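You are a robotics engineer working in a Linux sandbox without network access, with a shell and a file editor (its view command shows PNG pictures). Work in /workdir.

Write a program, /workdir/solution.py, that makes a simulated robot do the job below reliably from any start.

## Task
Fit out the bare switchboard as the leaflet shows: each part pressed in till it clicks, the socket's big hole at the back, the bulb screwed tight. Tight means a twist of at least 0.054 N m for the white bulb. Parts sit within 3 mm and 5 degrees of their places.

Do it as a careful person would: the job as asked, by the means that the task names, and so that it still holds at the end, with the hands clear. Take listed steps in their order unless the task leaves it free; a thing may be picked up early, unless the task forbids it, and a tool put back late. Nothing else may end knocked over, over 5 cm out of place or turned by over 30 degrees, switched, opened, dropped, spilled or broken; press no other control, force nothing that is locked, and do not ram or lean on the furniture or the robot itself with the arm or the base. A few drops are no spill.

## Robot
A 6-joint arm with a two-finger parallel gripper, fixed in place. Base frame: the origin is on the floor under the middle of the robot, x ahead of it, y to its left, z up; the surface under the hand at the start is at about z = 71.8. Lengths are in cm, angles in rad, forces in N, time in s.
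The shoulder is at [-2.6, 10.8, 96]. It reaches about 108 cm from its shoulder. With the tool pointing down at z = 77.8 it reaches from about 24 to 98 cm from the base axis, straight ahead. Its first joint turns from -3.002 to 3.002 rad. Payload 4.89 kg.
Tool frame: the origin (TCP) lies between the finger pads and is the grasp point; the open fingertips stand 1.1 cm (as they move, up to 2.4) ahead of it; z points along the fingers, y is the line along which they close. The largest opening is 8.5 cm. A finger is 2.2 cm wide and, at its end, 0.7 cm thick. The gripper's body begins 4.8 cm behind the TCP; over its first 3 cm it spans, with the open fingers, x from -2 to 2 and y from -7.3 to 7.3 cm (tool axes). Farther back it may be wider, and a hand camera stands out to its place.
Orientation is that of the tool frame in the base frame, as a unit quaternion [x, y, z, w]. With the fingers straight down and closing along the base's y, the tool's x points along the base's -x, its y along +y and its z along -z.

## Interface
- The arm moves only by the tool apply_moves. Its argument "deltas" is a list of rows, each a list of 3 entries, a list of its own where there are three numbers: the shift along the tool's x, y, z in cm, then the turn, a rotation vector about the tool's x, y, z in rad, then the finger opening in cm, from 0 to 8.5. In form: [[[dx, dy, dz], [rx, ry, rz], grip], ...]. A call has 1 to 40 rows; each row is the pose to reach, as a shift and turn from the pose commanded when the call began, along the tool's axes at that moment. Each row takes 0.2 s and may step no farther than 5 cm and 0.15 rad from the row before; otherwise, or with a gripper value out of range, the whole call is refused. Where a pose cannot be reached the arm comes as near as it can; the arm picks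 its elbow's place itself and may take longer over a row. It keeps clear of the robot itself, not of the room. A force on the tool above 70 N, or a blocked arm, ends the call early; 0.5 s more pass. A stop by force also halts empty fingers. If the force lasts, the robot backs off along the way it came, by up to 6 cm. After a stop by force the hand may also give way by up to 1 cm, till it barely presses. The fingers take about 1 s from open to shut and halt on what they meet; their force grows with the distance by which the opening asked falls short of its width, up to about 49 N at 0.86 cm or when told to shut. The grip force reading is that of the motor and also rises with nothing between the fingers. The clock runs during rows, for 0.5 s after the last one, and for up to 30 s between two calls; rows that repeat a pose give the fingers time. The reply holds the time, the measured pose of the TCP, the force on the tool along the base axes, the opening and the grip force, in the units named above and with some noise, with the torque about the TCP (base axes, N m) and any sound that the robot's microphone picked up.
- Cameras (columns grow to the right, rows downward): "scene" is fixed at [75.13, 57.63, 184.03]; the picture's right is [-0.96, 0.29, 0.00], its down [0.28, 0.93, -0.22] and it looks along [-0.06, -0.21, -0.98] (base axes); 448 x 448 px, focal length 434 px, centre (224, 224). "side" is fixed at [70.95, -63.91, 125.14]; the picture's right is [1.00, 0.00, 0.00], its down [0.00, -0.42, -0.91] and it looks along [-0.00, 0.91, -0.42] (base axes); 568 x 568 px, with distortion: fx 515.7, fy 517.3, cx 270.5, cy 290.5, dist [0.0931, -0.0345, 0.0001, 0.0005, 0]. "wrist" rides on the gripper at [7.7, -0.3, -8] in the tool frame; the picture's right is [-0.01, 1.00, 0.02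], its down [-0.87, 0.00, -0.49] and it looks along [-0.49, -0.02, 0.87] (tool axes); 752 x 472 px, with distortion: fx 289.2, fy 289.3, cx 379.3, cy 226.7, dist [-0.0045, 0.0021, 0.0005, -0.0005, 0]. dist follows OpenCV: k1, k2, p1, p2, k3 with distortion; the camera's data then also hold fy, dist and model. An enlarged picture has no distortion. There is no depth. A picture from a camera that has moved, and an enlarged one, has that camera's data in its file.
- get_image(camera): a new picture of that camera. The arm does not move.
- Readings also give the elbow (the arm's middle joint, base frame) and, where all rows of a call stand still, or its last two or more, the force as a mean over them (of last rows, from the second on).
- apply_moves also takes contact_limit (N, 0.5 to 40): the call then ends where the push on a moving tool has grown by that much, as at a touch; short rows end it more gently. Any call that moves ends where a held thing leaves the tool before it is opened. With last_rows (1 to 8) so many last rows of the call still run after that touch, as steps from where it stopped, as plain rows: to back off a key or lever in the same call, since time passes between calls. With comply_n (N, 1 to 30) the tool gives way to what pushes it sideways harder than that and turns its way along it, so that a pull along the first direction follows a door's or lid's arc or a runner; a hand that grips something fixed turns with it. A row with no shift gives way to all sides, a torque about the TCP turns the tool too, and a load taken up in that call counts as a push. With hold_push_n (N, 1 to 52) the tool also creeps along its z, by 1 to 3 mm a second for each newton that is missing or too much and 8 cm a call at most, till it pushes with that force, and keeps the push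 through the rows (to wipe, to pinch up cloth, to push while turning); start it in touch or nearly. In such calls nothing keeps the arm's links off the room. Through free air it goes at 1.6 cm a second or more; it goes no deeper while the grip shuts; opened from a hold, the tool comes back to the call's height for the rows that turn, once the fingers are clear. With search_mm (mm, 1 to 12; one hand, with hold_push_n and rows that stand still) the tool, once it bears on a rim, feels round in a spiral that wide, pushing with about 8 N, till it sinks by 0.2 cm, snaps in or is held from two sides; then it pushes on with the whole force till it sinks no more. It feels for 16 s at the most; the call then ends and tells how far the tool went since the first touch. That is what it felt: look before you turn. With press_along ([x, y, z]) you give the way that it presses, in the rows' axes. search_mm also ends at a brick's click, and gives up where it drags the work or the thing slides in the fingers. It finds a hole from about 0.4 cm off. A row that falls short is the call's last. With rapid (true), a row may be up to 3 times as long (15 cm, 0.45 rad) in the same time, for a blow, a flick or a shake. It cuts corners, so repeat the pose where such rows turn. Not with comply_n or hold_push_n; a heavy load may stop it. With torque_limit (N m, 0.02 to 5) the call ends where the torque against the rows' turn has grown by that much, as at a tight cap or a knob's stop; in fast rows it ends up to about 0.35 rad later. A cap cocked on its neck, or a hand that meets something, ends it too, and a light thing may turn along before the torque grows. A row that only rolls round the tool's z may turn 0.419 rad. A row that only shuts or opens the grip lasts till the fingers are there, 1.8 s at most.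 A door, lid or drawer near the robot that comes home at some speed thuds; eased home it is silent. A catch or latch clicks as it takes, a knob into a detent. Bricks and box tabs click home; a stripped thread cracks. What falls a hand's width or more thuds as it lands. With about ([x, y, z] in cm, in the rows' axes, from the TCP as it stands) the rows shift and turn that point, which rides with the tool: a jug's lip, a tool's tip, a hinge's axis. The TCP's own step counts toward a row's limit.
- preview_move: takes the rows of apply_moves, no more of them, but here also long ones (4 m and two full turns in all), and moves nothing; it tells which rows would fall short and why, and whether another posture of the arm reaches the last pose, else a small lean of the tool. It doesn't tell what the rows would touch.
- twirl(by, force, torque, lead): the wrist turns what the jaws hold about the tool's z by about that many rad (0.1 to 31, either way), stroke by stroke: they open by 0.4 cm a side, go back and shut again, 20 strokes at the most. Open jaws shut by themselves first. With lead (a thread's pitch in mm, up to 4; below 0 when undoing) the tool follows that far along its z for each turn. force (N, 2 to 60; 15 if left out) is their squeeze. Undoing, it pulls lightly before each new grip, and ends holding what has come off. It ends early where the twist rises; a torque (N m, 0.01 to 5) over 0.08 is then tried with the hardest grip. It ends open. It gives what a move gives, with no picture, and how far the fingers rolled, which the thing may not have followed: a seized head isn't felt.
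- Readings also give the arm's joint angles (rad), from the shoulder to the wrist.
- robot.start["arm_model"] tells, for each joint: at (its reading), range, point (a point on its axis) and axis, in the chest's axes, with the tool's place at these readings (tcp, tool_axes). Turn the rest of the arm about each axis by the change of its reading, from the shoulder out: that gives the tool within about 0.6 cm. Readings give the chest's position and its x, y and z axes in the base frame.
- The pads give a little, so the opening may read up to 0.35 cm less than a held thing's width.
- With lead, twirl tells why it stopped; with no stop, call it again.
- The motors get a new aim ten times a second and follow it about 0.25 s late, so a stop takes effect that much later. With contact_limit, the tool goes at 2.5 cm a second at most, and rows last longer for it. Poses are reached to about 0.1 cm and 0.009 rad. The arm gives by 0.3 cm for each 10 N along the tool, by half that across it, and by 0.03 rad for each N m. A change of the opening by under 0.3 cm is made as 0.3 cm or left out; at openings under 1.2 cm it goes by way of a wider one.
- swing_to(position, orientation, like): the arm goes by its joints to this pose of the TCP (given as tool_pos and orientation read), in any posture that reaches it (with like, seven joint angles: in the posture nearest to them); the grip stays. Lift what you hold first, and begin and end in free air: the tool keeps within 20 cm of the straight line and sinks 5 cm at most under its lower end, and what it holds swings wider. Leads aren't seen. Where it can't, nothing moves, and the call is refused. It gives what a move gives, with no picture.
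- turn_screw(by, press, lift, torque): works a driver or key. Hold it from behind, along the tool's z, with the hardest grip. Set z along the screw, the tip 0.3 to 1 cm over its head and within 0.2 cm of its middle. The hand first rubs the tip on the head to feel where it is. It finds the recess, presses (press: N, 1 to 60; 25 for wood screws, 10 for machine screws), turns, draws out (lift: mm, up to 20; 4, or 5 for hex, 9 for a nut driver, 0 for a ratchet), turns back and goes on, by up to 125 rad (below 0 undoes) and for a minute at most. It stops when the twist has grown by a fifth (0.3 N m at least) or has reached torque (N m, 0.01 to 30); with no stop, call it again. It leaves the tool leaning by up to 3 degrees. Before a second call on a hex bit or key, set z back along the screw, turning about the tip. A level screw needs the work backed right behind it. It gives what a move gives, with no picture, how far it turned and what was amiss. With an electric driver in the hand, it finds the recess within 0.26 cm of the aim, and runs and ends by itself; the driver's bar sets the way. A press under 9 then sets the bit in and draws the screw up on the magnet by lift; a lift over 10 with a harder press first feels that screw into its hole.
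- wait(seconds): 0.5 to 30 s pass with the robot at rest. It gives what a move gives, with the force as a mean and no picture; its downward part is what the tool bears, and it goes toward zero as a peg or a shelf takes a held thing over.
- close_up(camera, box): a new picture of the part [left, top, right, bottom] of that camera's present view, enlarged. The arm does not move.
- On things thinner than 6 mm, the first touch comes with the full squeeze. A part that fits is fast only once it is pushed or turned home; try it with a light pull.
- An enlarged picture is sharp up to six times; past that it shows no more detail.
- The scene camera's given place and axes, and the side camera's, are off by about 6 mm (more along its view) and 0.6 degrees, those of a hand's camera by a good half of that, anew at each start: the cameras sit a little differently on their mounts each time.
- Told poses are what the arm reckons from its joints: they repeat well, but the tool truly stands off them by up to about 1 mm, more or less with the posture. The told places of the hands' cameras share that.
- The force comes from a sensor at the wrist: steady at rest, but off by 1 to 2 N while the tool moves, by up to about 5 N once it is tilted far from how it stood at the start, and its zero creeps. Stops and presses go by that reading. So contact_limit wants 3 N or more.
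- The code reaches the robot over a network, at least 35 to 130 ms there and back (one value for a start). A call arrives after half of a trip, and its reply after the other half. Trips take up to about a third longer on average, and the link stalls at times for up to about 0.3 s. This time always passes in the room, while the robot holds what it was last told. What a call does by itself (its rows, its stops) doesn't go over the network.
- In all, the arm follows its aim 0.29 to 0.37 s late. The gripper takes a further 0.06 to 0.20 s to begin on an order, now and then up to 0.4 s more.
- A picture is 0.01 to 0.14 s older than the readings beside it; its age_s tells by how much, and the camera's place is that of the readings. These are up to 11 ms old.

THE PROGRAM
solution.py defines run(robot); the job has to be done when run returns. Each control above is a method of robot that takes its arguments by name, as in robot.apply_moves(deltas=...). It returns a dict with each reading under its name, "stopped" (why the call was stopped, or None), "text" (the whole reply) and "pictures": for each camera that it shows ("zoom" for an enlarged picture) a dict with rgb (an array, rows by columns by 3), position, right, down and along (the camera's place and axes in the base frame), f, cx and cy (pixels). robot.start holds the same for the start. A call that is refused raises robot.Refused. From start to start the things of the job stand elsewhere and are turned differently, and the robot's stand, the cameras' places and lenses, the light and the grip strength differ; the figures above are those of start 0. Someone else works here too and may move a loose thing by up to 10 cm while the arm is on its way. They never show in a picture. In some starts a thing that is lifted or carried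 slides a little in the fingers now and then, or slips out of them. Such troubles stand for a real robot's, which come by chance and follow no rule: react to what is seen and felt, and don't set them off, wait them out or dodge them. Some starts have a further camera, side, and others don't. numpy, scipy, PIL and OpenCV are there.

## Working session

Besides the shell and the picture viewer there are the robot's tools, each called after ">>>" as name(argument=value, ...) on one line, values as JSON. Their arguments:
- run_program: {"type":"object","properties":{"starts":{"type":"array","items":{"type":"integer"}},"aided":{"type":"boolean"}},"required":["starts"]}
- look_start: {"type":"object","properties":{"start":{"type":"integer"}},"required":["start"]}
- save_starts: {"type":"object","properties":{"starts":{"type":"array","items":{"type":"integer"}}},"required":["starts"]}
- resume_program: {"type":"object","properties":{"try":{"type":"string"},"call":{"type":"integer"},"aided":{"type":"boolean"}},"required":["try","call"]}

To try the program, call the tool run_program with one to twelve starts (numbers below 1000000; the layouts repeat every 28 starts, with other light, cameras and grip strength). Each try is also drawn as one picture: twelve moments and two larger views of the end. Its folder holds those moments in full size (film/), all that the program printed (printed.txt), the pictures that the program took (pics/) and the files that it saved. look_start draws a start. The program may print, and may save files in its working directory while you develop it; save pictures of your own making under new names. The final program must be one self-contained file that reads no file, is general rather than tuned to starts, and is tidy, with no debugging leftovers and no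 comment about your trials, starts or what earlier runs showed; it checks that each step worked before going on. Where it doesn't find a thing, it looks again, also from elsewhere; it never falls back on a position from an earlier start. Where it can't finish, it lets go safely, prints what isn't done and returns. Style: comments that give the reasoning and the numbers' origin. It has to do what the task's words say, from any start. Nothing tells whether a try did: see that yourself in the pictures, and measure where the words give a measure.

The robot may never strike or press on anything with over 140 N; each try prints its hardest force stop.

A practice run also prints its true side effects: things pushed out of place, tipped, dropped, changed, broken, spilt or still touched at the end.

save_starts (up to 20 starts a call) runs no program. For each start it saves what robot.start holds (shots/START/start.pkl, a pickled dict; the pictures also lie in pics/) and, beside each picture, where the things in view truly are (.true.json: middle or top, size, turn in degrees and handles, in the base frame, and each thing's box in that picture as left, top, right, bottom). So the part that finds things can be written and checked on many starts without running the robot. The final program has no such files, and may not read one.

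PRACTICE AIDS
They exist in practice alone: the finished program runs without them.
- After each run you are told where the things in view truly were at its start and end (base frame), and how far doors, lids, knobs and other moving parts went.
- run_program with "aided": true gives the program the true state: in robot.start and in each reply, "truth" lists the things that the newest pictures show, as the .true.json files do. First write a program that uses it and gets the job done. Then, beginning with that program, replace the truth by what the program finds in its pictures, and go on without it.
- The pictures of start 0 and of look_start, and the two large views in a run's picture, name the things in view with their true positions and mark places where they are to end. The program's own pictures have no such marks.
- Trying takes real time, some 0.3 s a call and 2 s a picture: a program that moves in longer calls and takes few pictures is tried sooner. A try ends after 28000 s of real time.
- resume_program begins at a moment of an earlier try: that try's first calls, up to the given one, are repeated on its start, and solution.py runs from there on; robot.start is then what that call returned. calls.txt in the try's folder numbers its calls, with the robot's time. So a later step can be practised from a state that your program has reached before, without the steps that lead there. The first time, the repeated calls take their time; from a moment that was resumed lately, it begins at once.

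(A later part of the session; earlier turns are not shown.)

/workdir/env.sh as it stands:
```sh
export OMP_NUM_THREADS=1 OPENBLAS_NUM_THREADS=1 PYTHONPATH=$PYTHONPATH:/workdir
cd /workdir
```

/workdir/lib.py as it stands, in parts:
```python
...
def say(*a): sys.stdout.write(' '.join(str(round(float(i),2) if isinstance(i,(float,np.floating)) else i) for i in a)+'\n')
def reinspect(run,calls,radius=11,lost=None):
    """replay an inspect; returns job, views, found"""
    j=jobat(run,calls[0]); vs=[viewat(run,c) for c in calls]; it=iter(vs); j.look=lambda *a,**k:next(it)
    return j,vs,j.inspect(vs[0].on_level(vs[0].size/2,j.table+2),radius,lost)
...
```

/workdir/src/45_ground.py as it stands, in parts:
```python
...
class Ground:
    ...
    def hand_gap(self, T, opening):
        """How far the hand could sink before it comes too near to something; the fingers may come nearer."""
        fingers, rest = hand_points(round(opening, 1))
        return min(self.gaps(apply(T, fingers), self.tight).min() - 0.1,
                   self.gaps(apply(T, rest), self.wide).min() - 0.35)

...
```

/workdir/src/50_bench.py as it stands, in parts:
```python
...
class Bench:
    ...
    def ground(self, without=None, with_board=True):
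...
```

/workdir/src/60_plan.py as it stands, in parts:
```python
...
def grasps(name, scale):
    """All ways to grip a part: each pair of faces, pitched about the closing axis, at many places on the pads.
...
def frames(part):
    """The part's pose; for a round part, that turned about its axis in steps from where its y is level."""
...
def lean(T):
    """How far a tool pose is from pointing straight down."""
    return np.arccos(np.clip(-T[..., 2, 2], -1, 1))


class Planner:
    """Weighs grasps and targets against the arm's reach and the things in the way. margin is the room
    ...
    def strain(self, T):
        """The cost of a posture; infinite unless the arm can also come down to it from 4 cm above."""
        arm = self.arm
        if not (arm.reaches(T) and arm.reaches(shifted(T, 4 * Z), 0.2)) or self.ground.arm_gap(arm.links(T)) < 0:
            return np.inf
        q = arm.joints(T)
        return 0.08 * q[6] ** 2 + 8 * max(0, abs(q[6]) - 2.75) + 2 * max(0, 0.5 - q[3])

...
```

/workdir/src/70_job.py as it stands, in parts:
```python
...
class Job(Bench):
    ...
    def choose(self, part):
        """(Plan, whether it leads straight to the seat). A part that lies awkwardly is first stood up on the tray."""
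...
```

View /workdir/v/a.png

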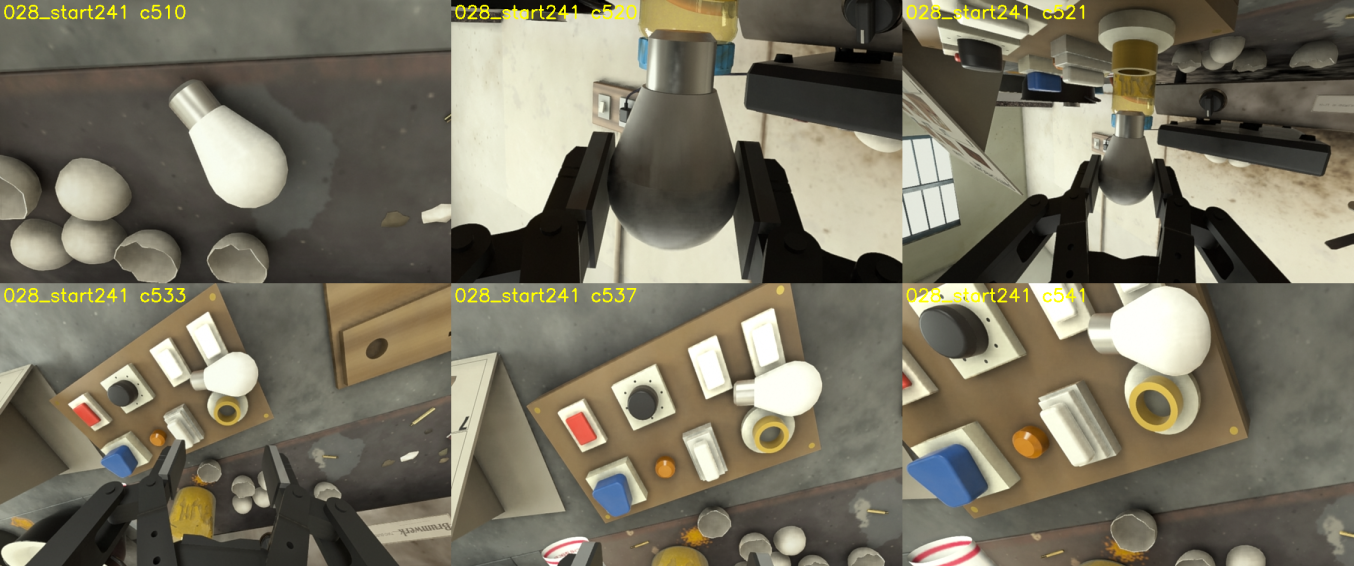

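```bash
cd /workdir && for d in runs/02[2-8]_start* runs/017_start*; do [ -f $d/log.txt ] && echo "$(basename $d) $(grep -A30 '== bulb [0-9]' $d/log.txt | grep -E 'touch|push|search|board|!!' | head -5 | sed 's/  */ /g; s/np.float64//g' | cut -d' ' -f2- | cut -c1-45| tr '\n' '|')"; done
```

```text
022_start140 board 0.81 [0.1 0. 0.01]|touch 0.42 [-0.04 0.06] 60.03|board 0.84 [-0.08 0.03 0. ]|board 0.81 [-0.02 -0.02 0.01]|!! All parts are fitted, and the bulb is tigh|
022_start142 board 0.91 [ 0.02 0.02 -0. ]|touch 0.37 [0.01 0.03] 0.11|board 0.86 [-0.01 0.02 0. ]|board 0.77 [ 0.02 -0. 0. ]|!! All parts are fitted, and the bulb is tigh|
022_start145 !! Trying again: the fingers did not close on|board 0.92 [-0.04 -0.04 -0. ]|board 0.84 [0.1 0.03 0. ]|touch 0.57 [-0.02 -0.05] 72.03|board 0.85 [-0.13 -0.04 -0. ]|
022_start146 !! Trying again: the bulb has slipped out of |board 0.89 [0.03 0. 0. ]|!! Looking for the bulb.|board 0.9 [-0.01 0.01 0. ]|board 0.91 [ 0.01 -0.03 0. ]|
022_start147 !! Trying again: the bulb has slipped out of |board 0.89 [ 0.02 -0.09 0. ]|!! Looking for the bulb.|board 0.89 [-0.01 0.02 0. ]|board 0.88 [-0.01 -0.05 0.01]|
022_start148 board 0.89 [-0.01 -0. 0.01]|touch 0.32 [ 0. -0.04] 0.02|board 0.81 [ 0.04 -0.01 0.01]|board 0.74 [-0.01 0.01 0.01]|!! All parts are fitted, and the bulb is tigh|
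022_start149 board 0.82 [-0.07 0.13 0. ]|touch 0.56 [-0.03 -0.03] 0.05|board 0.71 [-0.01 -0.03 0.01]|board 0.76 [ 0.02 -0.03 0.01]|!! All parts are fitted, and the bulb is tigh|
022_start150 board 0.78 [ 0.07 -0.02 0.01]|touch 0.42 [-0.03 -0.02] 66.06|board 0.82 [-0.03 -0. 0.01]|board 0.78 [-0.02 0.01 0.01]|!! All parts are fitted, and the bulb is tigh|
022_start151 board 0.79 [ 0.08 -0.01 0. ]|touch 0.35 [-0.01 0.01] 66.05|board 0.84 [-0.02 0.02 0.01]|board 0.78 [-0.04 -0.02 0. ]|!! All parts are fitted, and the bulb is tigh|
022_start152 board 0.93 [-0.02 -0.09 0.01]|touch 0.51 [-0.04 0.01] 0.09|board 0.85 [-0.02 0. 0.01]|board 0.78 [-0.01 0.01 0. ]|!! All parts are fitted, and the bulb is tigh|
022_start174 !! Trying again: the bulb has slipped out of |board 0.95 [0.04 0.02 0. ]|!! Looking for the bulb.|board 0.95 [-0.01 0.04 0. ]|!! Trying again: the fingers did not close on|
022_start202 board 0.87 [0.03 0. 0.01]|touch 0.67 [ 0.03 -0.02] 0.18|board 0.82 [-0.01 0. 0.01]|board 0.72 [-0.01 0.01 0. ]|!! All parts are fitted, and the bulb is tigh|
023_start146 board 0.91 [ 0.02 -0.05 0. ]|touch 0.49 [-0.06 0.04] 0.09|board 0.82 [ 0.01 -0.01 0. ]|board 0.7 [-0.04 0.02 -0. ]|!! Each part has clicked in, and the bulb is |
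023_start238 board 0.92 [0.05 0.04 0.01]|touch 0.31 [-0.02 -0. ] 0.07|board 0.84 [-0.02 -0.02 0.01]|board 0.77 [-0.01 -0.02 0.01]|!! Each part has clicked in, and the bulb is |
023_start239 board 0.87 [ 0.04 -0.01 0.01]|touch 0.43 [ 0. -0.] 5.99|board 0.84 [-0.01 -0.02 0.01]|board 0.79 [-0.03 0.02 0.01]|!! Each part has clicked in, and the bulb is |
023_start240 board 0.88 [-0.01 -0.08 0. ]|touch 0.41 [-0.02 0.02] 0.07|board 0.81 [ 0.01 -0.01 0. ]|board 0.76 [-0.05 0.03 0. ]|!! Each part has clicked in, and the bulb is |
023_start241 !! Trying again: stopped on the way: stopped |board 0.89 [-0. 0.05 -0. ]|!! Looking for the bulb.|board 0.9 [-0. -0.01 -0. ]|!! Trying again: the hand met something over |
023_start242 board 0.86 [0.04 0.01 0.01]|touch 0.53 [-0.03 0.02] 0.12|board 0.81 [-0. 0.01 0.01]|board 0.76 [-0.01 -0.03 0. ]|!! Each part has clicked in, and the bulb is |
023_start244 board 0.83 [-0.01 0.01 0. ]|touch 0.46 [-0.02 -0. ] 60.02|board 0.84 [-0.03 -0.04 0.01]|board 0.77 [-0.03 0.01 0. ]|!! Each part has clicked in, and the bulb is |
023_start246 board 0.94 [-0.07 -0.04 -0. ]|touch 0.44 [ 0. -0.02] 5.95|board 0.87 [ 0.01 -0.01 -0. ]|board 0.8 [-0.02 -0.01 -0.01]|!! Each part has clicked in, and the bulb is |
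023_start247 board 0.91 [-0.04 -0.03 0. ]|touch 0.52 [ 0.01 -0. ] 59.96|board 0.84 [ 0.01 -0.01 0.01]|board 0.78 [0.01 0.01 0. ]|!! Each part has clicked in, and the bulb is |
023_start249 board 0.89 [-0.03 -0. 0. ]|touch 0.41 [ 0.01 -0.05] 0.12|board 0.81 [-0. -0.02 0.01]|board 0.77 [-0. 0.02 -0. ]|!! Each part has clicked in, and the bulb is |
023_start250 board 0.91 [-0.01 -0.02 -0. ]|touch 0.48 [ 0.02 -0. ] 54.0|board 0.85 [ 0.01 -0.02 0.01]|board 0.78 [-0.01 -0.01 0.01]|!! Each part has clicked in, and the bulb is |
023_start251 board 0.65 [ 0.24 -0.13 0.01]|touch 1.49 [-0.08 0. ] 78.04|light push 1.38|board 0.82 [-0.22 0.09 0. ]|board 0.8 [-0.02 -0. 0. ]|
024_start240 board 0.88 [ 0.01 -0.06 0. ]|touch 1.19 [-0.01 -0.01] 0.12|light push 0.39|board 0.82 [-0.04 -0.03 0. ]|board 0.74 [-0.03 0.03 -0. ]|
024_start251 board 0.71 [ 0.19 -0.14 0. ]|touch 1.35 [-0.17 0.01] 77.99|light push 0.84|board 0.82 [-0.21 0.05 0. ]|board 0.78 [-0.01 0. -0. ]|
024_start253 board 0.92 [ 0.05 -0.05 0.01]|touch 0.41 [-0.02 0.03] 0.1|board 0.85 [ 0.01 -0.01 0.01]|board 0.76 [-0.03 0. 0.01]|!! Each part has clicked in, and the bulb is |
024_start254 board 0.89 [ 0.04 -0.01 0.01]|touch 1.27 [0.01 0.01] 0.09|light push 0.33|board 0.83 [ 0.01 -0.02 0.01]|board 0.76 [-0.01 -0. 0.01]|
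024_start255 board 0.9 [-0.02 -0.07 0.01]|touch 0.4 [-0.01 -0.03] 0.11|board 0.84 [-0.01 -0. 0. ]|board 0.69 [-0.06 0.02 -0. ]|!! Each part has clicked in, and the bulb is |
024_start256 board 0.9 [0.26 0.18 0.01]|touch 0.44 [ 0.01 -0.01] 0.09|board 0.84 [ 0.02 -0.01 0. ]|board 0.66 [ 0.05 -0.02 0. ]|!! Each part has clicked in, and the bulb is |
024_start257 board 0.62 [ 0.14 -0.03 0. ]|touch 1.4 [-0.08 -0. ] 72.04|light push 1.06|board 0.84 [-0.1 0.08 0.01]|board 0.74 [ 0.02 -0.01 0. ]|
024_start258 board 0.89 [0.03 0.01 0.01]|touch 0.45 [0.04 0. ] 0.1|board 0.84 [0.03 0.02 0.01]|board 0.74 [-0.03 -0.01 0. ]|!! Each part has clicked in, and the bulb is |
024_start259 
024_start260 board 0.94 [-0.03 -0.01 0. ]|touch 0.36 [-0.06 0.01] 0.11|board 0.87 [ 0.02 -0.02 0. ]|board 0.8 [-0.01 -0.01 0. ]|!! Each part has clicked in, and the bulb is |
024_start261 board 0.85 [ 0.12 -0.03 0. ]|touch 0.53 [-0.01 -0.01] 0.12|board 0.72 [ 0.04 -0.02 0.01]|board 0.79 [-0.05 0.03 0.01]|!! Each part has clicked in, and the bulb is |
024_start269 
025_start259 board 0.83 [ 0. -0.01 0. ]|touch 0.49 [-0. 0.03] 0.05|board 0.76 [ 0.05 -0. 0.01]|board 0.72 [-0.04 0.02 0. ]|board 0.86 [-0.02 -0.01 0. ]|
025_start269 board 0.76 [ 0.06 -0.05 0. ]|touch 0.51 [ 0.01 -0.03] 72.02|board 0.81 [-0.11 -0.06 0. ]|board 0.72 [-0.07 0. -0.01]|!! Each part has clicked in, and the bulb is |
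025_start280 board 0.85 [ 0.02 -0.01 -0. ]|touch 0.37 [-0. 0.02] 60.03|board 0.81 [-0.05 -0.07 0. ]|board 0.78 [-0.01 0.02 0. ]|!! Each part has clicked in, and the bulb is |
025_start287 
025_start290 board 0.81 [-0.04 -0.02 -0. ]|touch 0.36 [-0.05 -0.03] 65.96|board 0.82 [ 0.02 -0. 0. ]|board 0.77 [-0.03 -0.02 0. ]|!! Each part has clicked in, and the bulb is |
025_start292 board 0.92 [ 0.03 -0.08 0.01]|touch 1.33 [-0.01 -0. ] 0.09|light push 0.53|board 0.85 [0.01 0.02 0.01]|board 0.8 [-0.01 0.01 0. ]|
025_start293 board 0.89 [-0.05 0.04 0. ]|touch 0.53 [-0.01 0.05] 0.12|board 0.79 [-0. -0.02 0. ]|board 0.73 [-0. 0.04 0. ]|!! Each part has clicked in, and the bulb is |
025_start297 board 0.78 [ 0.05 0.01 -0. ]|touch 0.45 [ 0.01 -0.03] 72.0|board 0.83 [-0.06 -0.08 0.01]|board 0.76 [-0.02 0.02 0. ]|!! Each part has clicked in, and the bulb is |
025_start299 board 0.91 [0.08 0.06 0.01]|touch 0.52 [-0.03 0.02] 0.11|board 0.85 [-0.01 0.01 0.01]|board 0.76 [ 0.02 -0.01 0. ]|!! Each part has clicked in, and the bulb is |
025_start301 board 0.9 [ 0.04 -0. 0.01]|touch 0.45 [0.01 0.02] 0.13|board 0.84 [ 0.03 -0. 0.01]|board 0.75 [-0.03 -0.01 0.01]|board 0.9 [-0.01 0.01 0.01]|
025_start303 board 0.89 [0. 0.02 0. ]|touch 0.42 [ 0.04 -0.02] 60.01|board 0.84 [-0.05 -0.05 0. ]|board 0.77 [0.01 0.02 0. ]|board 0.91 [ 0.01 -0.02 0.01]|
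025_start304 board 0.9 [0.09 0.05 0.01]|touch 0.4 [-0.06 -0.04] 0.1|board 0.83 [-0.01 -0.01 0. ]|board 0.74 [0.02 0. 0. ]|!! Each part has clicked in, and the bulb is |
026_start287 
027_start287 
028_start241 board 0.57 [ 0.32 -0.09 0. ]|touch 1.59 [-0.02 0.01] 72.03|light push 1.44|board 0.84 [-0.21 0.13 0. ]|!! Trying again: the bulb is no longer where |
028_start287 board 0.85 [ 0.03 -0.02 0.01]|touch 0.47 [ 0.04 -0.04] 0.12|board 0.8 [-0.02 -0.01 0.01]|board 0.73 [-0.01 0. 0. ]|board 0.88 [0.02 0.01 0. ]|
028_start301 board 0.92 [-0.01 -0.05 0. ]|touch 0.48 [-0. -0.01] 0.15|board 0.84 [ 0.02 -0. 0. ]|board 0.77 [-0.04 -0.01 -0. ]|!! Each part has clicked in, and the bulb is |
028_start304 board 0.9 [0.11 0.06 0.01]|touch 0.38 [-0.01 0.05] 0.12|board 0.84 [-0.01 -0. 0.01]|board 0.74 [-0.01 -0.01 0.01]|!! Each part has clicked in, and the bulb is |
028_start314 board 0.93 [0.03 0.04 0. ]|touch 0.44 [0.01 0.03] 0.14|board 0.85 [ 0.01 -0.01 0.01]|board 0.75 [-0.01 0. -0. ]|!! Each part has clicked in, and the bulb is |
028_start315 board 0.89 [ 0.04 -0.02 0.01]|touch 0.48 [-0.04 -0.02] 0.19|board 0.84 [-0.02 -0. 0.01]|board 0.76 [0. 0. 0.]|board 0.92 [-0.02 -0.01 0.01]|
028_start316 
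028_start322 board 0.92 [0.09 0.06 0.01]|touch 0.48 [ 0.02 -0.02] 0.09|board 0.83 [0.02 0.02 0.01]|board 0.73 [-0.02 -0.01 0.01]|!! Each part has clicked in, and the bulb is |
028_start323 board 0.89 [ 0.02 -0.05 0. ]|touch 0.46 [0.01 0.04] 5.92|board 0.83 [0.01 0.01 0. ]|board 0.82 [-0.02 0.01 0. ]|!! Each part has clicked in, and the bulb is |
028_start326 board 0.92 [ 0.01 -0.08 0. ]|touch 0.56 [0.01 0. ] 0.06|board 0.85 [-0.03 -0. 0.01]|board 0.76 [-0.02 0.01 -0. ]|!! Each part has clicked in, and the bulb is |
028_start328 board 0.84 [ 0.05 -0.03 0. ]|touch 0.47 [-0.01 -0.02] 60.04|board 0.86 [-0.02 -0.03 0.01]|board 0.79 [0.01 0.02 0.01]|!! Each part has clicked in, and the bulb is |
028_start330 board 0.92 [ 0.02 -0.06 0.01]|touch 0.46 [-0.02 0.04] 0.02|board 0.86 [-0. 0.01 0.01]|board 0.79 [-0. 0.01 0.01]|!! Each part has clicked in, and the bulb is |
017_start103 board 0.93 [0. 0.01 0.01]|touch 0.5 [-0.01 0.01] 0.15|board 0.86 [0.01 0.02 0.01]|board 0.77 [ 0. -0.01 0.01]|!! All parts are fitted, and the bulb is tigh|
017_start105 board 0.9 [0.03 0.01 0.01]|touch 0.47 [-0.03 0.05] 0.16|board 0.84 [-0. -0.02 0.01]|board 0.75 [-0.01 -0.02 0.01]|board 0.9 [-0.04 0.06 0. ]|
017_start108 board 0.89 [ 0.05 -0.02 0.01]|touch 1.28 [0. 0.04] 0.14|board 0.81 [-0.01 -0. 0.01]|board 0.77 [0.01 0.01 0.01]|!! All parts are fitted, and the bulb is tigh|
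017_start118 board 0.91 [ 0. 0.06 -0. ]|touch 0.41 [ 0. -0.04] 0.14|board 0.85 [ 0. -0.01 -0. ]|board 0.77 [-0.01 -0. -0. ]|!! All parts are fitted, and the bulb is tigh|
017_start133 board 0.91 [ 0.02 -0.06 0.01]|touch 0.49 [-0.06 0.04] 0.14|board 0.85 [0.01 0. 0.01]|board 0.74 [-0.03 0.02 0. ]|board 0.92 [0.05 0.02 0.01]|
017_start85 board 0.92 [-0.05 -0.11 0.01]|touch 0.4 [-0.04 0.02] 0.08|board 0.86 [-0.02 0.02 0. ]|board 0.74 [-0.02 0.01 0. ]|!! All parts are fitted, and the bulb is tigh|
017_start87 board 0.9 [ 0.05 -0.02 0.01]|touch 0.41 [-0.02 0.02] 0.12|board 0.82 [-0.03 -0.01 0. ]|board 0.74 [-0.01 0.01 0. ]|!! All parts are fitted, and the bulb is tigh|
017_start88 board 0.91 [ 0.01 -0.06 0.01]|touch 0.41 [ 0. -0.] 0.08|board 0.85 [ 0. -0.01 0.01]|board 0.76 [0. 0. 0.01]|!! All parts are fitted, and the bulb is tigh|
017_start90 board 0.88 [0.07 0.09 0.01]|touch 0.47 [-0.01 -0.02] 0.03|board 0.82 [ 0. -0.01 0.01]|board 0.72 [ 0. -0. 0.]|!! All parts are fitted, and the bulb is tigh|
017_start97 board 0.85 [-0.04 -0. 0. ]|touch 0.45 [0.02 0.02] 0.11|board 0.74 [ 0.01 -0. 0. ]|board 0.75 [-0.05 0. 0. ]|!! All parts are fitted, and the bulb is tigh|
```

```bash
cd /workdir && . ./env.sh && cat > exp/v1.py <<'E'
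from lib import *
j,vs,found=reinspect('028_start241',[539,541],7)
p=found[0]; say(p.name,p.pose, j.board[:3,3], j.scale)
g=j.ground(p); pl=Planner(j.arm,g)
res=[]
for F in frames(p):
    for gr in grasps('bulb',j.scale):
        T=F@gr.pose
        if lean(T)<1.4:
            res.append((min(g.hand_gap(T,gr.width+m) for m in (0,.25,.5)),np.degrees(lean(T)),np.degrees(lean(gr.pose)),gr.cost,pl.strain(T)))
res.sort(reverse=True)
for r in res[:25]: say(np.array(r))
say(len(res))
t=time.time(); say(j.choose(p), time.time()-t)
E
python3 exp/v1.py; cat src/30_vision.py src/34_spot.py
```

```text
bulb [[ 0.1   0.87 -0.49 74.6 ]
 [-0.2   0.5   0.85 29.41]
 [ 0.98  0.02  0.22 76.62]
 [ 0.    0.    0.    1.  ]] [79.68 26.02 75.58] 0.93
[-0.3  67.16 12.    2.42   inf]
[-0.31 62.11 18.    2.42  0.3 ]
[-0.31 62.11 18.    2.42  0.12]
[-0.31 57.16 24.    2.43  0.14]
[-0.31 57.16 24.    2.43  0.27]
[-0.33 52.36 30.    2.43  0.25]
[-0.33 52.36 30.    2.43  0.15]
[-0.42 22.31 60.    2.48  0.22]
[-0.42 22.31 60.    2.48  0.17]
[-0.42 47.73 36.    2.44  0.23]
[-0.42 47.73 36.    2.44  0.16]
[-0.42 27.07 54.    2.47  0.21]
[-0.42 27.07 54.    2.47  0.19]
[-0.43 22.31 60.    2.36  0.22]
[-0.43 22.31 60.    2.36  0.18]
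[-0.44 22.31 60.    2.48  0.22]
[-0.44 22.31 60.    2.48  0.18]
[-0.46 18.25 66.    2.5   0.23]
[-0.46 18.25 66.    2.5   0.17]
[-0.48 18.25 66.    2.5   0.23]
[-0.48 18.25 66.    2.5   0.17]
[-0.49 18.25 66.    2.38  0.23]
[-0.49 18.25 66.    2.38  0.17]
[-0.49 35.75 54.    2.47  0.2 ]
[-0.49 35.75 54.    2.47  0.19]
5076
(None, False) 1.67
# ------------------------------------------------------------------ pictures and fitting


def camera_pose(picture):
    axes = np.column_stack([picture["right"], picture["down"], picture["along"]])
    return pose(Rotation.from_matrix(axes).as_matrix(), picture["position"])


class View:
    """A picture without distortion, with its camera and with a mask of what the hand covers."""

    def __init__(self, picture, mount=np.eye(4), cast=1.0):
        self.rgb, self.f, self.cast = np.ascontiguousarray(picture["rgb"]), picture["f"], np.float32(cast)
        self.centre = np.array([picture["cx"], picture["cy"]]) - 0.5  # pixel i spans i to i + 1
        if "dist" in picture:
            lens = np.array([[self.f, 0, self.centre[0]], [0, picture["fy"], self.centre[1]], [0, 0, 1]])
            ideal = lens.copy()
            ideal[1, 1] = self.f
            self.rgb = cv2.undistort(self.rgb, lens, np.array(picture["dist"], float), None, ideal)
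        self.size = np.array(self.rgb.shape[1::-1])
        self.told = camera_pose(picture)
        self.pose = self.told @ mount
        self.free = np.ones(self.rgb.shape[:2], np.uint8)
        self._tones, self._lines = {}, {}

    @property
    def eye(self):
        return self.pose[:3, 3]

    def project(self, points):
        local = (points - self.eye) @ self.pose[:3, :3]
        return self.centre + self.f * local[..., :2] / np.maximum(local[..., 2:], 0.5)

    def rays(self, pixels):
        flat = (np.asarray(pixels, float) - self.centre) / self.f
        return unit(np.concatenate([flat, np.ones_like(flat[..., :1])], -1)) @ self.pose[:3, :3].T

    def on_level(self, pixels, z):
        rays = self.rays(pixels)
        return self.eye + rays * (z - self.eye[2]) / rays[..., 2:]

    def density(self, point):
        """Pixels to the cm at a point."""
        return self.f / max(3.0, (point - self.eye) @ self.pose[:3, 2])

    def cover(self, corners):
        outline = cv2.convexHull(np.clip(self.project(corners), -9000, 9000).astype(np.int32))
        cv2.fillConvexPoly(self.free, outline, 0)

    def at(self, image, pixels):
        column, row = ((pixels[..., i] + 0.5).astype(np.int32).clip(0, self.size[i] - 1) for i in (0, 1))
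        return image.reshape(-1, *image.shape[2:]).take(row * self.size[0] + column, axis=0)

    def shows(self, pixels):
        return (pixels > 2).all(-1) & (pixels < self.size - 3).all(-1) & (self.at(self.free, pixels) > 0)

    def tone(self, blur=1):
        """The square root of the colours, so that edges in the dark count about as much as bright ones."""
        if blur not in self._tones:
            self._tones[blur] = cv2.GaussianBlur(np.sqrt(self.rgb.astype(np.float32) + 8), (0, 0), blur)
        return self._tones[blur]

    def greys(self):
        """The tints of all pixels that are nearly grey."""
        rgb = cv2.blur(self.rgb, (3, 3)).astype(np.float32)
        grey = rgb[(rgb.min(2) > 0.65 * rgb.max(2)) & (rgb.max(2) < 245) & (rgb.min(2) > 40)]
        return grey / grey.mean(1, keepdims=True)

    def colours(self):
        """For each pixel, which of the HUES it may be."""
        rgb = (cv2.blur(self.rgb, (3, 3)).astype(np.float32) + 1) / self.cast
        r, g, b = np.moveaxis(rgb, -1, 0)
        low, high = rgb.min(2), rgb.max(2)
        white = min(255, max(np.percentile(low, 99), 2.6 * np.median(low)))  # the counter has a third of its brightness
        pale, warm = low > 0.62 * high, (b < 0.65 * r) & (g > 0.55 * r)
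        self.dev = rgb  # DEV
        return np.dstack([pale & (low > 0.42 * white), pale & (low > 0.64 * white),
                          (high < 0.5 * white) & (high - low < 24),
                          (b < 0.54 * r) & (g < 0.72 * r) & (g - b > 0.13 * r) & (r - g > 52),
                          (g < 0.55 * r) & (g - b < 0.2 * r) & (r > 100), (b > 1.35 * r) & (b - r > 18),
                          warm, low > 0.5 * high, warm])

    def lines(self, spread):
        spread = round(1.25 ** round(np.log(max(spread, 1)) / np.log(1.25)), 2)
        if spread not in self._lines:
            self._lines[spread] = line_map(self.tone(), cv2.erode(self.free, np.ones((5, 5))), spread)
        return self._lines[spread]


def line_map(tone, valid, spread):
    """The edges of a picture, smeared by spread pixels, as (cos, sin) of twice their direction.
    Its product with that of a model's edge is about 1 on a like edge, and averages to 0 in clutter."""
    dx, dy = cv2.Sobel(tone, -1, 1, 0) / 4, cv2.Sobel(tone, -1, 0, 1) / 4
    xx, yy, xy = (dx * dx).sum(2), (dy * dy).sum(2), (dx * dy).sum(2)
    thin = cv2.Canny((dx * 1000).astype(np.int16), (dy * 1000).astype(np.int16), 60, 100, L2gradient=True) > 0
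    lines = np.dstack([yy - xx, -2 * xy]) * (thin * valid / (xx + yy + 0.3 ** 2))[..., None]
    lines = cv2.GaussianBlur(lines.astype(np.float32), (0, 0), spread) * np.float32(2.5 * spread)
    return lines / np.maximum(1, norm(lines, axis=2, keepdims=True))


def doubled(direction):
    x, y = np.moveaxis(unit(direction), -1, 0)
    return np.stack([x * x - y * y, 2 * x * y], -1).astype(np.float32)


class Edges:
    """Where a picture shows the edges of a shape, sought within reach (cm) of where a pose puts them."""

    def __init__(self, shape, T, view, reach, others=()):
        index, bounds = shape.edges_seen(apply(inverse(T), view.eye))
        points = apply(T, shape.point[index])
        keep = view.shows(view.project(points)) & ~hidden(points, view.eye, others)
        index, bounds, points = index[keep], bounds[keep], points[keep]
        self.local, self.length, self.colour = shape.point[index], shape.length[index], shape.edge_colour[index]
        self.bounds, self.is_mark, self.view = bounds, shape.is_mark[index], view
        self.plane, self.strength, self.miss = np.zeros((0, 3)), np.zeros(0), np.zeros(0)
        if not len(index):
            return
        pixels = view.project(points)
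        along = view.project(points + 0.01 * shape.tangent[index] @ T[:3, :3].T) - pixels
        density = view.f / np.maximum((points - view.eye) @ view.pose[:3, 2], 3)
        self.length = self.length * np.minimum(1, norm(along, axis=1) / (0.01 * density))  # as foreshortened
        along = unit(along)
        outward = view.project(points + 0.01 * (shape.face_a + shape.face_b)[index] @ T[:3, :3].T) - pixels
        outward[self.is_mark] = (view.project(points + 0.01 * shape.face_b[index] @ T[:3, :3].T) - pixels)[self.is_mark]
        across = along[:, ::-1] * [1, -1]
        across *= np.where((across * outward).sum(1) < 0, -1, 1)[:, None]

        span = np.maximum(2.5, reach * density)
        blur = 1 if np.median(span) < 18 else 2 if np.median(span) < 36 else 4
        steps = np.linspace(-1, 1, 25)
        line = (pixels[:, None] + across[:, None] * (span[:, None] * steps)[..., None])

        def tone(offset):
            where = (line + blur * offset[:, None]).astype(np.float32)
            return cv2.remap(view.tone(blur), where[..., 0], where[..., 1], cv2.INTER_LINEAR,
                             borderMode=cv2.BORDER_REPLICATE)

        change = tone(across) - tone(-across)
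        contrast = np.maximum(0, norm(change, axis=2) - 0.7 * norm(tone(along) - tone(-along), axis=2))
        # White plastic is brighter than what lies round it; dark plastic and holes are darker.
        expected = np.isin(self.colour, ("dark", "hole")).astype(int) - (self.colour == "white")
        likely = np.where((expected * bounds)[:, None] * change.sum(2) < 0, 0.25, 1) * contrast
        peak = np.zeros_like(contrast)
        peak[:, 1:-1] = (contrast[:, 1:-1] > contrast[:, :-2]) & (contrast[:, 1:-1] >= contrast[:, 2:])
        best = np.clip((peak * np.sqrt(likely) * np.exp(-steps ** 2)).argmax(1), 1, len(steps) - 2)
        rows = np.arange(len(best))
        a, b, c = (contrast[rows, best + k] for k in (-1, 0, 1))
        vertex = np.clip((a - c) / np.minimum(2 * (a - 2 * b + c), -1e-9), -0.5, 0.5)  # of a parabola through the peak
        offset = span * (steps[best] + (steps[1] - steps[0]) * vertex)
        found = pixels + across * offset[:, None]
        # Each edge piece found has to lie in a plane through the eye; its normal is kept in the camera's axes.
        self.plane = unit(np.cross(view.rays(found), view.rays(found + along))) @ view.pose[:3, :3]
        self.strength = np.clip(((peak * likely)[rows, best] - 0.08) / 0.35, 0, 1)  # grain alone gives about 0.1
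        self.miss = offset / density

    def support(self, tolerance):
        """For each edge piece, from 0 to 1, how plainly the picture shows it just there."""
        return self.strength * np.exp(-0.5 * (self.miss / tolerance) ** 2)

    def errors(self, T, camera=None, scale=1.0):
        camera = self.view.pose if camera is None else camera
        return (apply(inverse(camera) @ T, self.local * scale) * self.plane).sum(1)


def hidden(points, eye, others):
    """Which points are behind one of the others, given as (shape, pose)."""
    result = np.zeros(len(points), bool)
    for shape, T in others:
        near = np.flatnonzero(norm(np.cross(unit(points - eye), apply(T, shape.middle) - eye), axis=1) < shape.radius)
        if len(near):
            result[near] |= shape.hides(apply(inverse(T), points[near]), apply(inverse(T), eye))
    return result


def fit_pose(shape, T, views, reaches, others=(), slack=(0.5, 0.5, 0.5, 2, 2, 2), axes=np.eye(3)):
    """Move a shape till its edges lie on those in the views, seeking them within ever less reach.
    slack tells how far the pose given may be wrong: three turns and three shifts, in the axes given."""
    first = T
    frame = np.kron(np.eye(2), axes)
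    prior = frame @ np.diag(1 / np.square(slack)) @ frame.T
    for reach in reaches:
        seen = [Edges(shape, T, view, reach, others) for view in views]
        planes = np.vstack([e.plane @ e.view.pose[:3, :3].T for e in seen])
        local = np.vstack([e.local for e in seen]) - shape.middle
        trust = np.concatenate([e.strength * e.length for e in seen])
        for spread in (reach / 2, reach / 4, reach / 5):
            error = np.concatenate([e.errors(T) for e in seen])
            # Stray edges count for little, and none for more than the models are worth: half a millimetre.
            weight = trust / (1 + (error / spread) ** 2) / (spread ** 2 + 0.05 ** 2)
            slope = np.hstack([np.cross(local @ T[:3, :3].T, planes), planes])
            middle = apply(T, shape.middle)
            strayed = np.r_[turn_vector(T[:3, :3] @ first[:3, :3].T), middle - apply(first, shape.middle)]
            step = -np.linalg.solve(slope.T * weight @ slope + prior, slope.T @ (weight * error) + prior @ strayed)
            T = shifted(turned(T, step[:3], middle), step[3:])
    return T


def edge_share(shape, T, views, tolerance, least=1.0, inner=1.0):
    """The share of a shape's edges that the views bear out, counted on at least so many cm of them.
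    inner is the weight of edges within one piece of plastic, which often don't show."""
    seen = [Edges(shape, T, view, 2.5 * tolerance) for view in views]
    weights = np.concatenate([e.length * np.where(e.bounds | (e.colour == "wood"), 1, inner) for e in seen])
    return np.concatenate([e.support(tolerance) for e in seen]) @ weights / max(least, weights.sum())


# ------------------------------------------------------------------ telling the parts


@functools.lru_cache(None)
def part_shape(name, scale, spacing=0.3):
    return Shape(KINDS[name]["solids"], KINDS[name]["marks"], scale, spacing)


class Part:
    def __init__(self, name, scale, T, score=0.0):
        self.name, self.scale, self.pose, self.score = name, scale, T, score
        self.kind, self.shape = KINDS[name], part_shape(name, scale)

    @property
    def middle(self):
        return apply(self.pose, self.shape.middle)

    def at(self, T):
        return Part(self.name, self.scale, T, self.score)

    def distance(self, points):
        return self.shape.distance(apply(inverse(self.pose), np.atleast_2d(points)))

    def likeness(self, views, others=()):
        """From 0 to 1, how well the views show the part just so, by its outlines and by its colours."""
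        shape, edges, colours = self.shape, np.zeros(2), np.zeros(2)
        for view in views:
            tolerance = max(0.07, 1.4 / view.density(self.middle))
            seen = Edges(shape, self.pose, view, 2.5 * tolerance, others)
            # Edges within one colour, and those of dark plastic in its own shadow, often don't show.
            weight = seen.length * np.where(seen.bounds, 1, 0.2) * np.where(seen.colour == "dark", 0.4, 1)
            edges += seen.support(tolerance) @ weight, weight.sum()
            index = shape.patches_seen(apply(inverse(self.pose), view.eye))
            points = apply(self.pose, shape.patch[index])
            pixels = view.project(points)
            shown = view.shows(pixels) & ~hidden(points, view.eye, others)
            near = pixels[:, None] + circle(2, 0, n=4)[:, :2]  # colours mix at borders
            right = view.at(view.colours, near).any(1)[np.arange(len(index)), shape.patch_hue[index]]
            colours += (right & shown).sum(), shown.sum()
        self.dev = (edges[0] / max(edges[1], 1e-6), colours[0] / max(colours[1], 1))  # DEV
        return (edges[0] / max(edges[1], 1.2 * shape.radius * len(views))
                * min(1, 1.04 * colours[0] / max(colours[1], 1)) ** 1.5)

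    def refit(self, views, reaches, others=(), **options):
        part = self.at(fit_pose(self.shape, self.pose, views, reaches, others, **options))
        part.score = part.likeness(views, others)
        return part


def ranked(parts):
    return sorted(parts, key=lambda part: -part.score)


def obstacles(parts):
    return [(part.shape, part.pose) for part in parts]


class Spotter:
    """Finds the parts in a pair of views. support is the Ground that they may lie on, sockets are the places
    where they may stand sunk into it, and others are the (shape, pose) of what may hide them."""

    # Colour, size in cm and least strength of the blobs; a red switch is to be told before its white rim.
    BLOBS = (("red", 0.8, 0.2), ("orange", 0.7, 0.15), ("blue", 1, 0.3), ("bright", 1.1, 0.22), ("dark", 0.9, 0.14))

    def __init__(self, views, support, sockets, others, scale):
        self.views, self.support, self.sockets, self.others, self.scale = views, support, sockets, others, scale

    def shows(self, point, margin):
        return all(view.shows(view.project(point + circle(margin, 0, n=8))).all() for view in self.views)

    def blobs(self, middle, radius, cell=0.25):
        """(colour, place) of each blob of a part's size that both views show within radius of middle."""
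        steps = np.arange(-radius - 3, radius + 3, cell)
        places = np.dstack([*np.meshgrid(steps, steps), np.zeros((len(steps),) * 2)]) + middle
        places[..., 2] = self.support.level(places) + 1.8

        def smooth(layers, spread):
            return cv2.GaussianBlur(np.mean(layers, 0, dtype=np.float32), (0, 0), spread / cell)

        hues = np.array([view.at(view.colours, view.project(places)) for view in self.views])
        shade = [-2 * np.log(view.at(view.tone(), view.project(places)).max(2)) for view in self.views]
        shade = np.maximum(shade, min(np.percentile(shade, 25), -np.log(90)))  # white counts as no brighter than wood
        for colour, spread, least in self.BLOBS:
            if colour == "dark":  # the knob is only a little darker than the counter round it
                strength = smooth(shade, spread) - smooth(shade, 2.5)
            else:
                strength = smooth(hues[..., HUES.index(colour)], spread)
            peaks = (strength == cv2.dilate(strength, np.ones((11, 11)))) & (strength > least)
            for place in places[peaks][np.argsort(-strength[peaks])]:
                if norm((place - middle)[:2]) < radius and self.shows(place, 1.8):
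                    yield colour, place

    def possible(self, part):
        """1 for a part that rests on its support; less if it floats or is sunk into it."""
        corners = apply(part.pose, part.shape.corners)
        levels = self.support.level(corners[:, None] + circle(0.35, 0, n=4))
        sunk, floating = (levels.min(1) - corners[:, 2]).max(), (corners[:, 2] - levels.max(1)).min()
        foot = part.kind["depth"] * self.scale * (tilt(part.pose) < 0.7)  # it may be in a hole, or hang over an edge
        plugged = foot and norm((self.sockets - part.pose[:3, 3])[:, :2], axis=1).min() < 0.8 + 4 * tilt(part.pose)
        return (np.interp(sunk, (0.3, 0.7), (1, 1 if plugged else 0.85)) * np.interp(sunk - foot, (0.3, 0.7), (1, 0.7))
                * np.interp(floating, (0.3, 0.8), (1, 0.85)))

    def refine(self, guesses, reaches=(0.5, 0.35, 0.25, 0.15, 0.1)):
        parts = [guess.refit(self.views, reaches, self.others) for guess in ranked(guesses)[:8]]
        for part in parts[:]:
            if 0.005 < tilt(part.pose) < 0.3 and part.score > 0.45:  # most parts stand quite straight
                straight = turned(part.pose, turn_vector(turn_onto(part.pose[:3, 2], Z)), part.middle)
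                parts.append(part.at(straight).refit(self.views, (0.25, 0.15, 0.1), self.others, slack=UPRIGHT))
        for part in parts:
            part.score *= self.possible(part) * (1 if tilt(part.pose) < 0.005 else 0.95)
        return parts

    def place(self, name, turns, middle, reach=1.8):
        """The two likeliest of these orientations, each at its best place near middle and on any level there."""
        shape = part_shape(name, self.scale, 0.55)
        levels = list(np.unique(self.support.level(middle + grid((-2, 0, 2), (-2, 0, 2), [0])).round(1)))[:4]
        if norm((self.sockets - middle)[:, :2], axis=1).min() < 3:
            levels.append(levels[-1] - KINDS[name]["depth"] * self.scale)
        shifts = grid(*[np.arange(-reach, reach + 0.01, 0.3)] * 2, np.subtract(levels, levels[0]))
        found = []
        for R in turns:
            T = pose(R, np.r_[(middle - R @ shape.middle)[:2], levels[0] - (shape.corners @ R[2]).min()])
            score = np.mean([self.rough_likeness(shape, T, shifts, view) for view in self.views], 0)
            found.append(Part(name, self.scale, shifted(T, shifts[score.argmax()]), score.max()))
        return ranked(found)[:2]

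    @staticmethod
    def rough_likeness(shape, T, shifts, view):
        eye, centre = apply(inverse(T), view.eye), apply(T, shape.middle)
        moved = (view.project(centre + shifts) - view.project(centre))[:, None]
        index, bounds = shape.edges_seen(eye)
        index = index[bounds]
        pixels = view.project(apply(T, shape.point[index]))
        ways = view.project(apply(T, shape.point[index] + shape.tangent[index] * shape.length[index, None])) - pixels
        weight = norm(ways, axis=1) / max(1, norm(ways, axis=1).sum())
        lines = view.at(view.lines(0.17 * view.density(centre)), pixels + moved)
        index = shape.patches_seen(eye)
        hues = view.at(view.colours, view.project(apply(T, shape.patch[index])) + moved)
        return (lines.reshape(len(shifts), -1) @ (doubled(ways) * weight[:, None]).ravel()
                + 0.7 * hues[:, np.arange(len(index)), shape.patch_hue[index]].sum(1) / max(1, len(index)))

    def lying(self, name, up, middle):
        folds = KINDS[name]["folds"] if abs(up[2]) == 1 else 1
        yaws = np.arange(0, 2 * np.pi / folds - 0.01, np.radians(12)) if folds else [0]
        return self.place(name, [turn(Z * yaw) @ turn_onto(unit(up), Z) for yaw in yaws], middle)

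    def identify(self, names, middle, lost):
        """The part that best explains a blob. The usual ways of lying are tried first, then leaning and tumbled ones,
        and for a lost part every way."""
        fits = ranked(self.refine([guess for name in names for up in KINDS[name]["rests"]
                                   for guess in self.lying(name, up, middle)]))
        if fits[0].score < SURE:
            leans = [turn(lean * way) for lean in (0.25, 0.5) for way in circle(1, 0, n=8)]
            fits = ranked(fits + self.refine([guess for fit in fits[:4] for guess in self.place(
                fit.name, [R @ fit.pose[:3, :3] for R in leans], fit.middle, 0.9)]))
        if fits[0].score < SURE:
            fits = ranked(fits + self.refine([guess for name in names for up in TUMBLED[KINDS[name]["folds"]]
                                              for guess in self.lying(name, up, middle)]))
        if fits[0].score < SURE and lost in names:
            ups = ([np.sin(a) * X + np.cos(a) * Z for a in np.radians(range(15, 180, 15))] if KINDS[lost]["folds"] == 0
                   else rounded(np.zeros((1, 3)), 1))
            fits = ranked(fits + self.refine([guess for up in ups for guess in self.lying(lost, up, middle)]))
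        best = fits[0]
        twins = [best.at(best.pose @ pose(turn(Z * angle))) for angle in np.radians(best.kind.get("twins", ()))]
        return ranked([best] + self.refine(twins))[0]

    def parts(self, names, middle, radius, expected, known=(), lost=None):
        """The parts of these names within radius of middle, and the places of bright things that are none.
        Expected parts are only checked, known ones left alone.
        A lost part may show any of its sides and may stand on a known one, so it is sought in all blobs."""
        found = [part for guess in expected for part in ranked(self.refine([guess], (0.3, 0.15, 0.1)))[:1]
                 if part.score > SURE]
        self.others, strange = self.others + obstacles(found), []

        def among(parts, place):
            return any(part.distance(place + np.outer((-2.2, -1, 0, 1, 3), Z)).min() < 0.3 for part in parts)

        for colour, place in self.blobs(middle, radius):
            if among(found, place):
                continue
            likely = [name for name in names
                      if name == lost or colour in KINDS[name]["blob"] and not among(known, place)]
            part = self.identify(likely, place, lost) if likely else None
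            # Eggshells resemble the bulb, and fitted parts resemble loose ones, so these cases need more proof.
            if (part and part.score > LIKELY + 0.08 * (part.name == "bulb" or among(known, place))
                    and all(other.distance(part.middle) > 0 for other in found)
                    and all(other.distance(part.middle + 0.8 * Z) > 0.2 for other in known)):
                found.append(part)
                self.others += obstacles([part])
            elif colour != "dark" and not among(known, place):
                strange.append(place)
        return found, [place for place in strange if all(part.distance(place) > 1 for part in [*found, *known])]
```

```bash
cd /workdir && . ./env.sh && grep -n -E "seen|!!|==" runs/028_start316/log.txt | sed 's/  */ /g; s/np.float64//g; s/\x27//g' | cut -c1-260 | head -50
```

```text
8:33 seen [(red switch, 0.84, 0), (adaptor, 0.99, 0), (socket, 0.92, 0), (regulator, 0.95, 0), (bulb, 0.96, 0), (fuse base, 0.91, 0), (bulb holder, 0.93, 0)] 0
9:37 seen [(red switch, 0.89, 0), (regulator, 0.96, 0), (fuse base, 0.94, 0), (white switch, 0.92, 0), (white switch, 0.89, 0), (knob, 0.94, 0)] 3
10:41 seen [(adaptor, 0.91, 0), (socket, 0.9, 0), (fuse carrier, 0.82, 110)] 3
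11:45 seen [(red switch, 0.95, 0), (bulb, 0.96, 0)] 3
12:49 seen [(socket, 0.91, 0), (bulb holder, 0.92, 0)] 9
13:53 seen [(red switch, 0.91, 0), (fuse base, 0.89, 0), (white switch, 0.88, 0), (knob, 0.91, 0)] 9
14:57 seen [(socket, 0.94, 0)] 14
15:61 seen [] 16
16:65 seen [(bulb holder, 0.94, 0)] 15
17:65 == bulb holder 148.5 61.55
18:69 seen [(bulb holder, 0.97, 0), (socket, 0.96, 0)] 15
33:97 == socket 201.6 64.24
34:101 seen [(socket, 0.96, 0), (fuse carrier, 0.88, 111)] 14
48:128 == fuse base 255.6 67.72
49:132 seen [(red switch, 0.86, 0), (fuse base, 0.9, 0)] 14
63:157 == pilot lamp 298.1 71.12
64:157 !! Looking for the pilot lamp.
66:163 seen [(red switch, 0.93, 0), (bulb, 0.94, 0), (adaptor, 0.96, 0), (regulator, 0.93, 0)] 14
67:167 seen [(red switch, 0.89, 0), (regulator, 0.95, 0), (white switch, 0.91, 0), (knob, 0.94, 0), (white switch, 0.89, 0)] 16
68:171 seen [(adaptor, 0.98, 0), (fuse carrier, 0.85, 110)] 16
69:175 seen [(red switch, 0.93, 0), (bulb, 0.94, 0)] 16
70:179 seen [(knob, 0.6, 89)] 15
71:183 seen [(red switch, 0.92, 0), (white switch, 0.88, 0), (knob, 0.93, 0)] 15
72:187 seen [] 17
73:191 seen [] 19
74:195 seen [] 18
75:199 seen [] 22
76:203 seen [] 26
77:207 seen [(white switch, 0.87, 0)] 30
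78:211 seen [] 35
79:215 seen [] 35
80:215 !! Looking for the pilot lamp.
84:225 seen [(red switch, 0.93, 0), (adaptor, 0.99, 0), (regulator, 0.95, 0), (bulb, 0.96, 0)] 35
85:229 seen [(red switch, 0.89, 0), (regulator, 0.95, 0), (white switch, 0.91, 0), (white switch, 0.88, 0), (knob, 0.93, 0)] 37
86:233 seen [(adaptor, 0.98, 0), (fuse carrier, 0.86, 110)] 37
87:237 seen [(red switch, 0.96, 0), (bulb, 0.97, 0)] 37
88:241 seen [] 35
89:245 seen [] 36
90:249 seen [] 32
91:253 seen [(red switch, 0.93, 0), (white switch, 0.9, 0), (knob, 0.95, 0)] 29
92:257 seen [] 31
93:261 seen [] 36
94:265 seen [] 36
95:269 seen [] 38
96:273 seen [] 35
97:277 seen [(white switch, 0.88, 0)] 36
98:277 !! Looking for the pilot lamp.
102:287 seen [] 39
103:291 seen [] 38
104:295 seen [] 35
```

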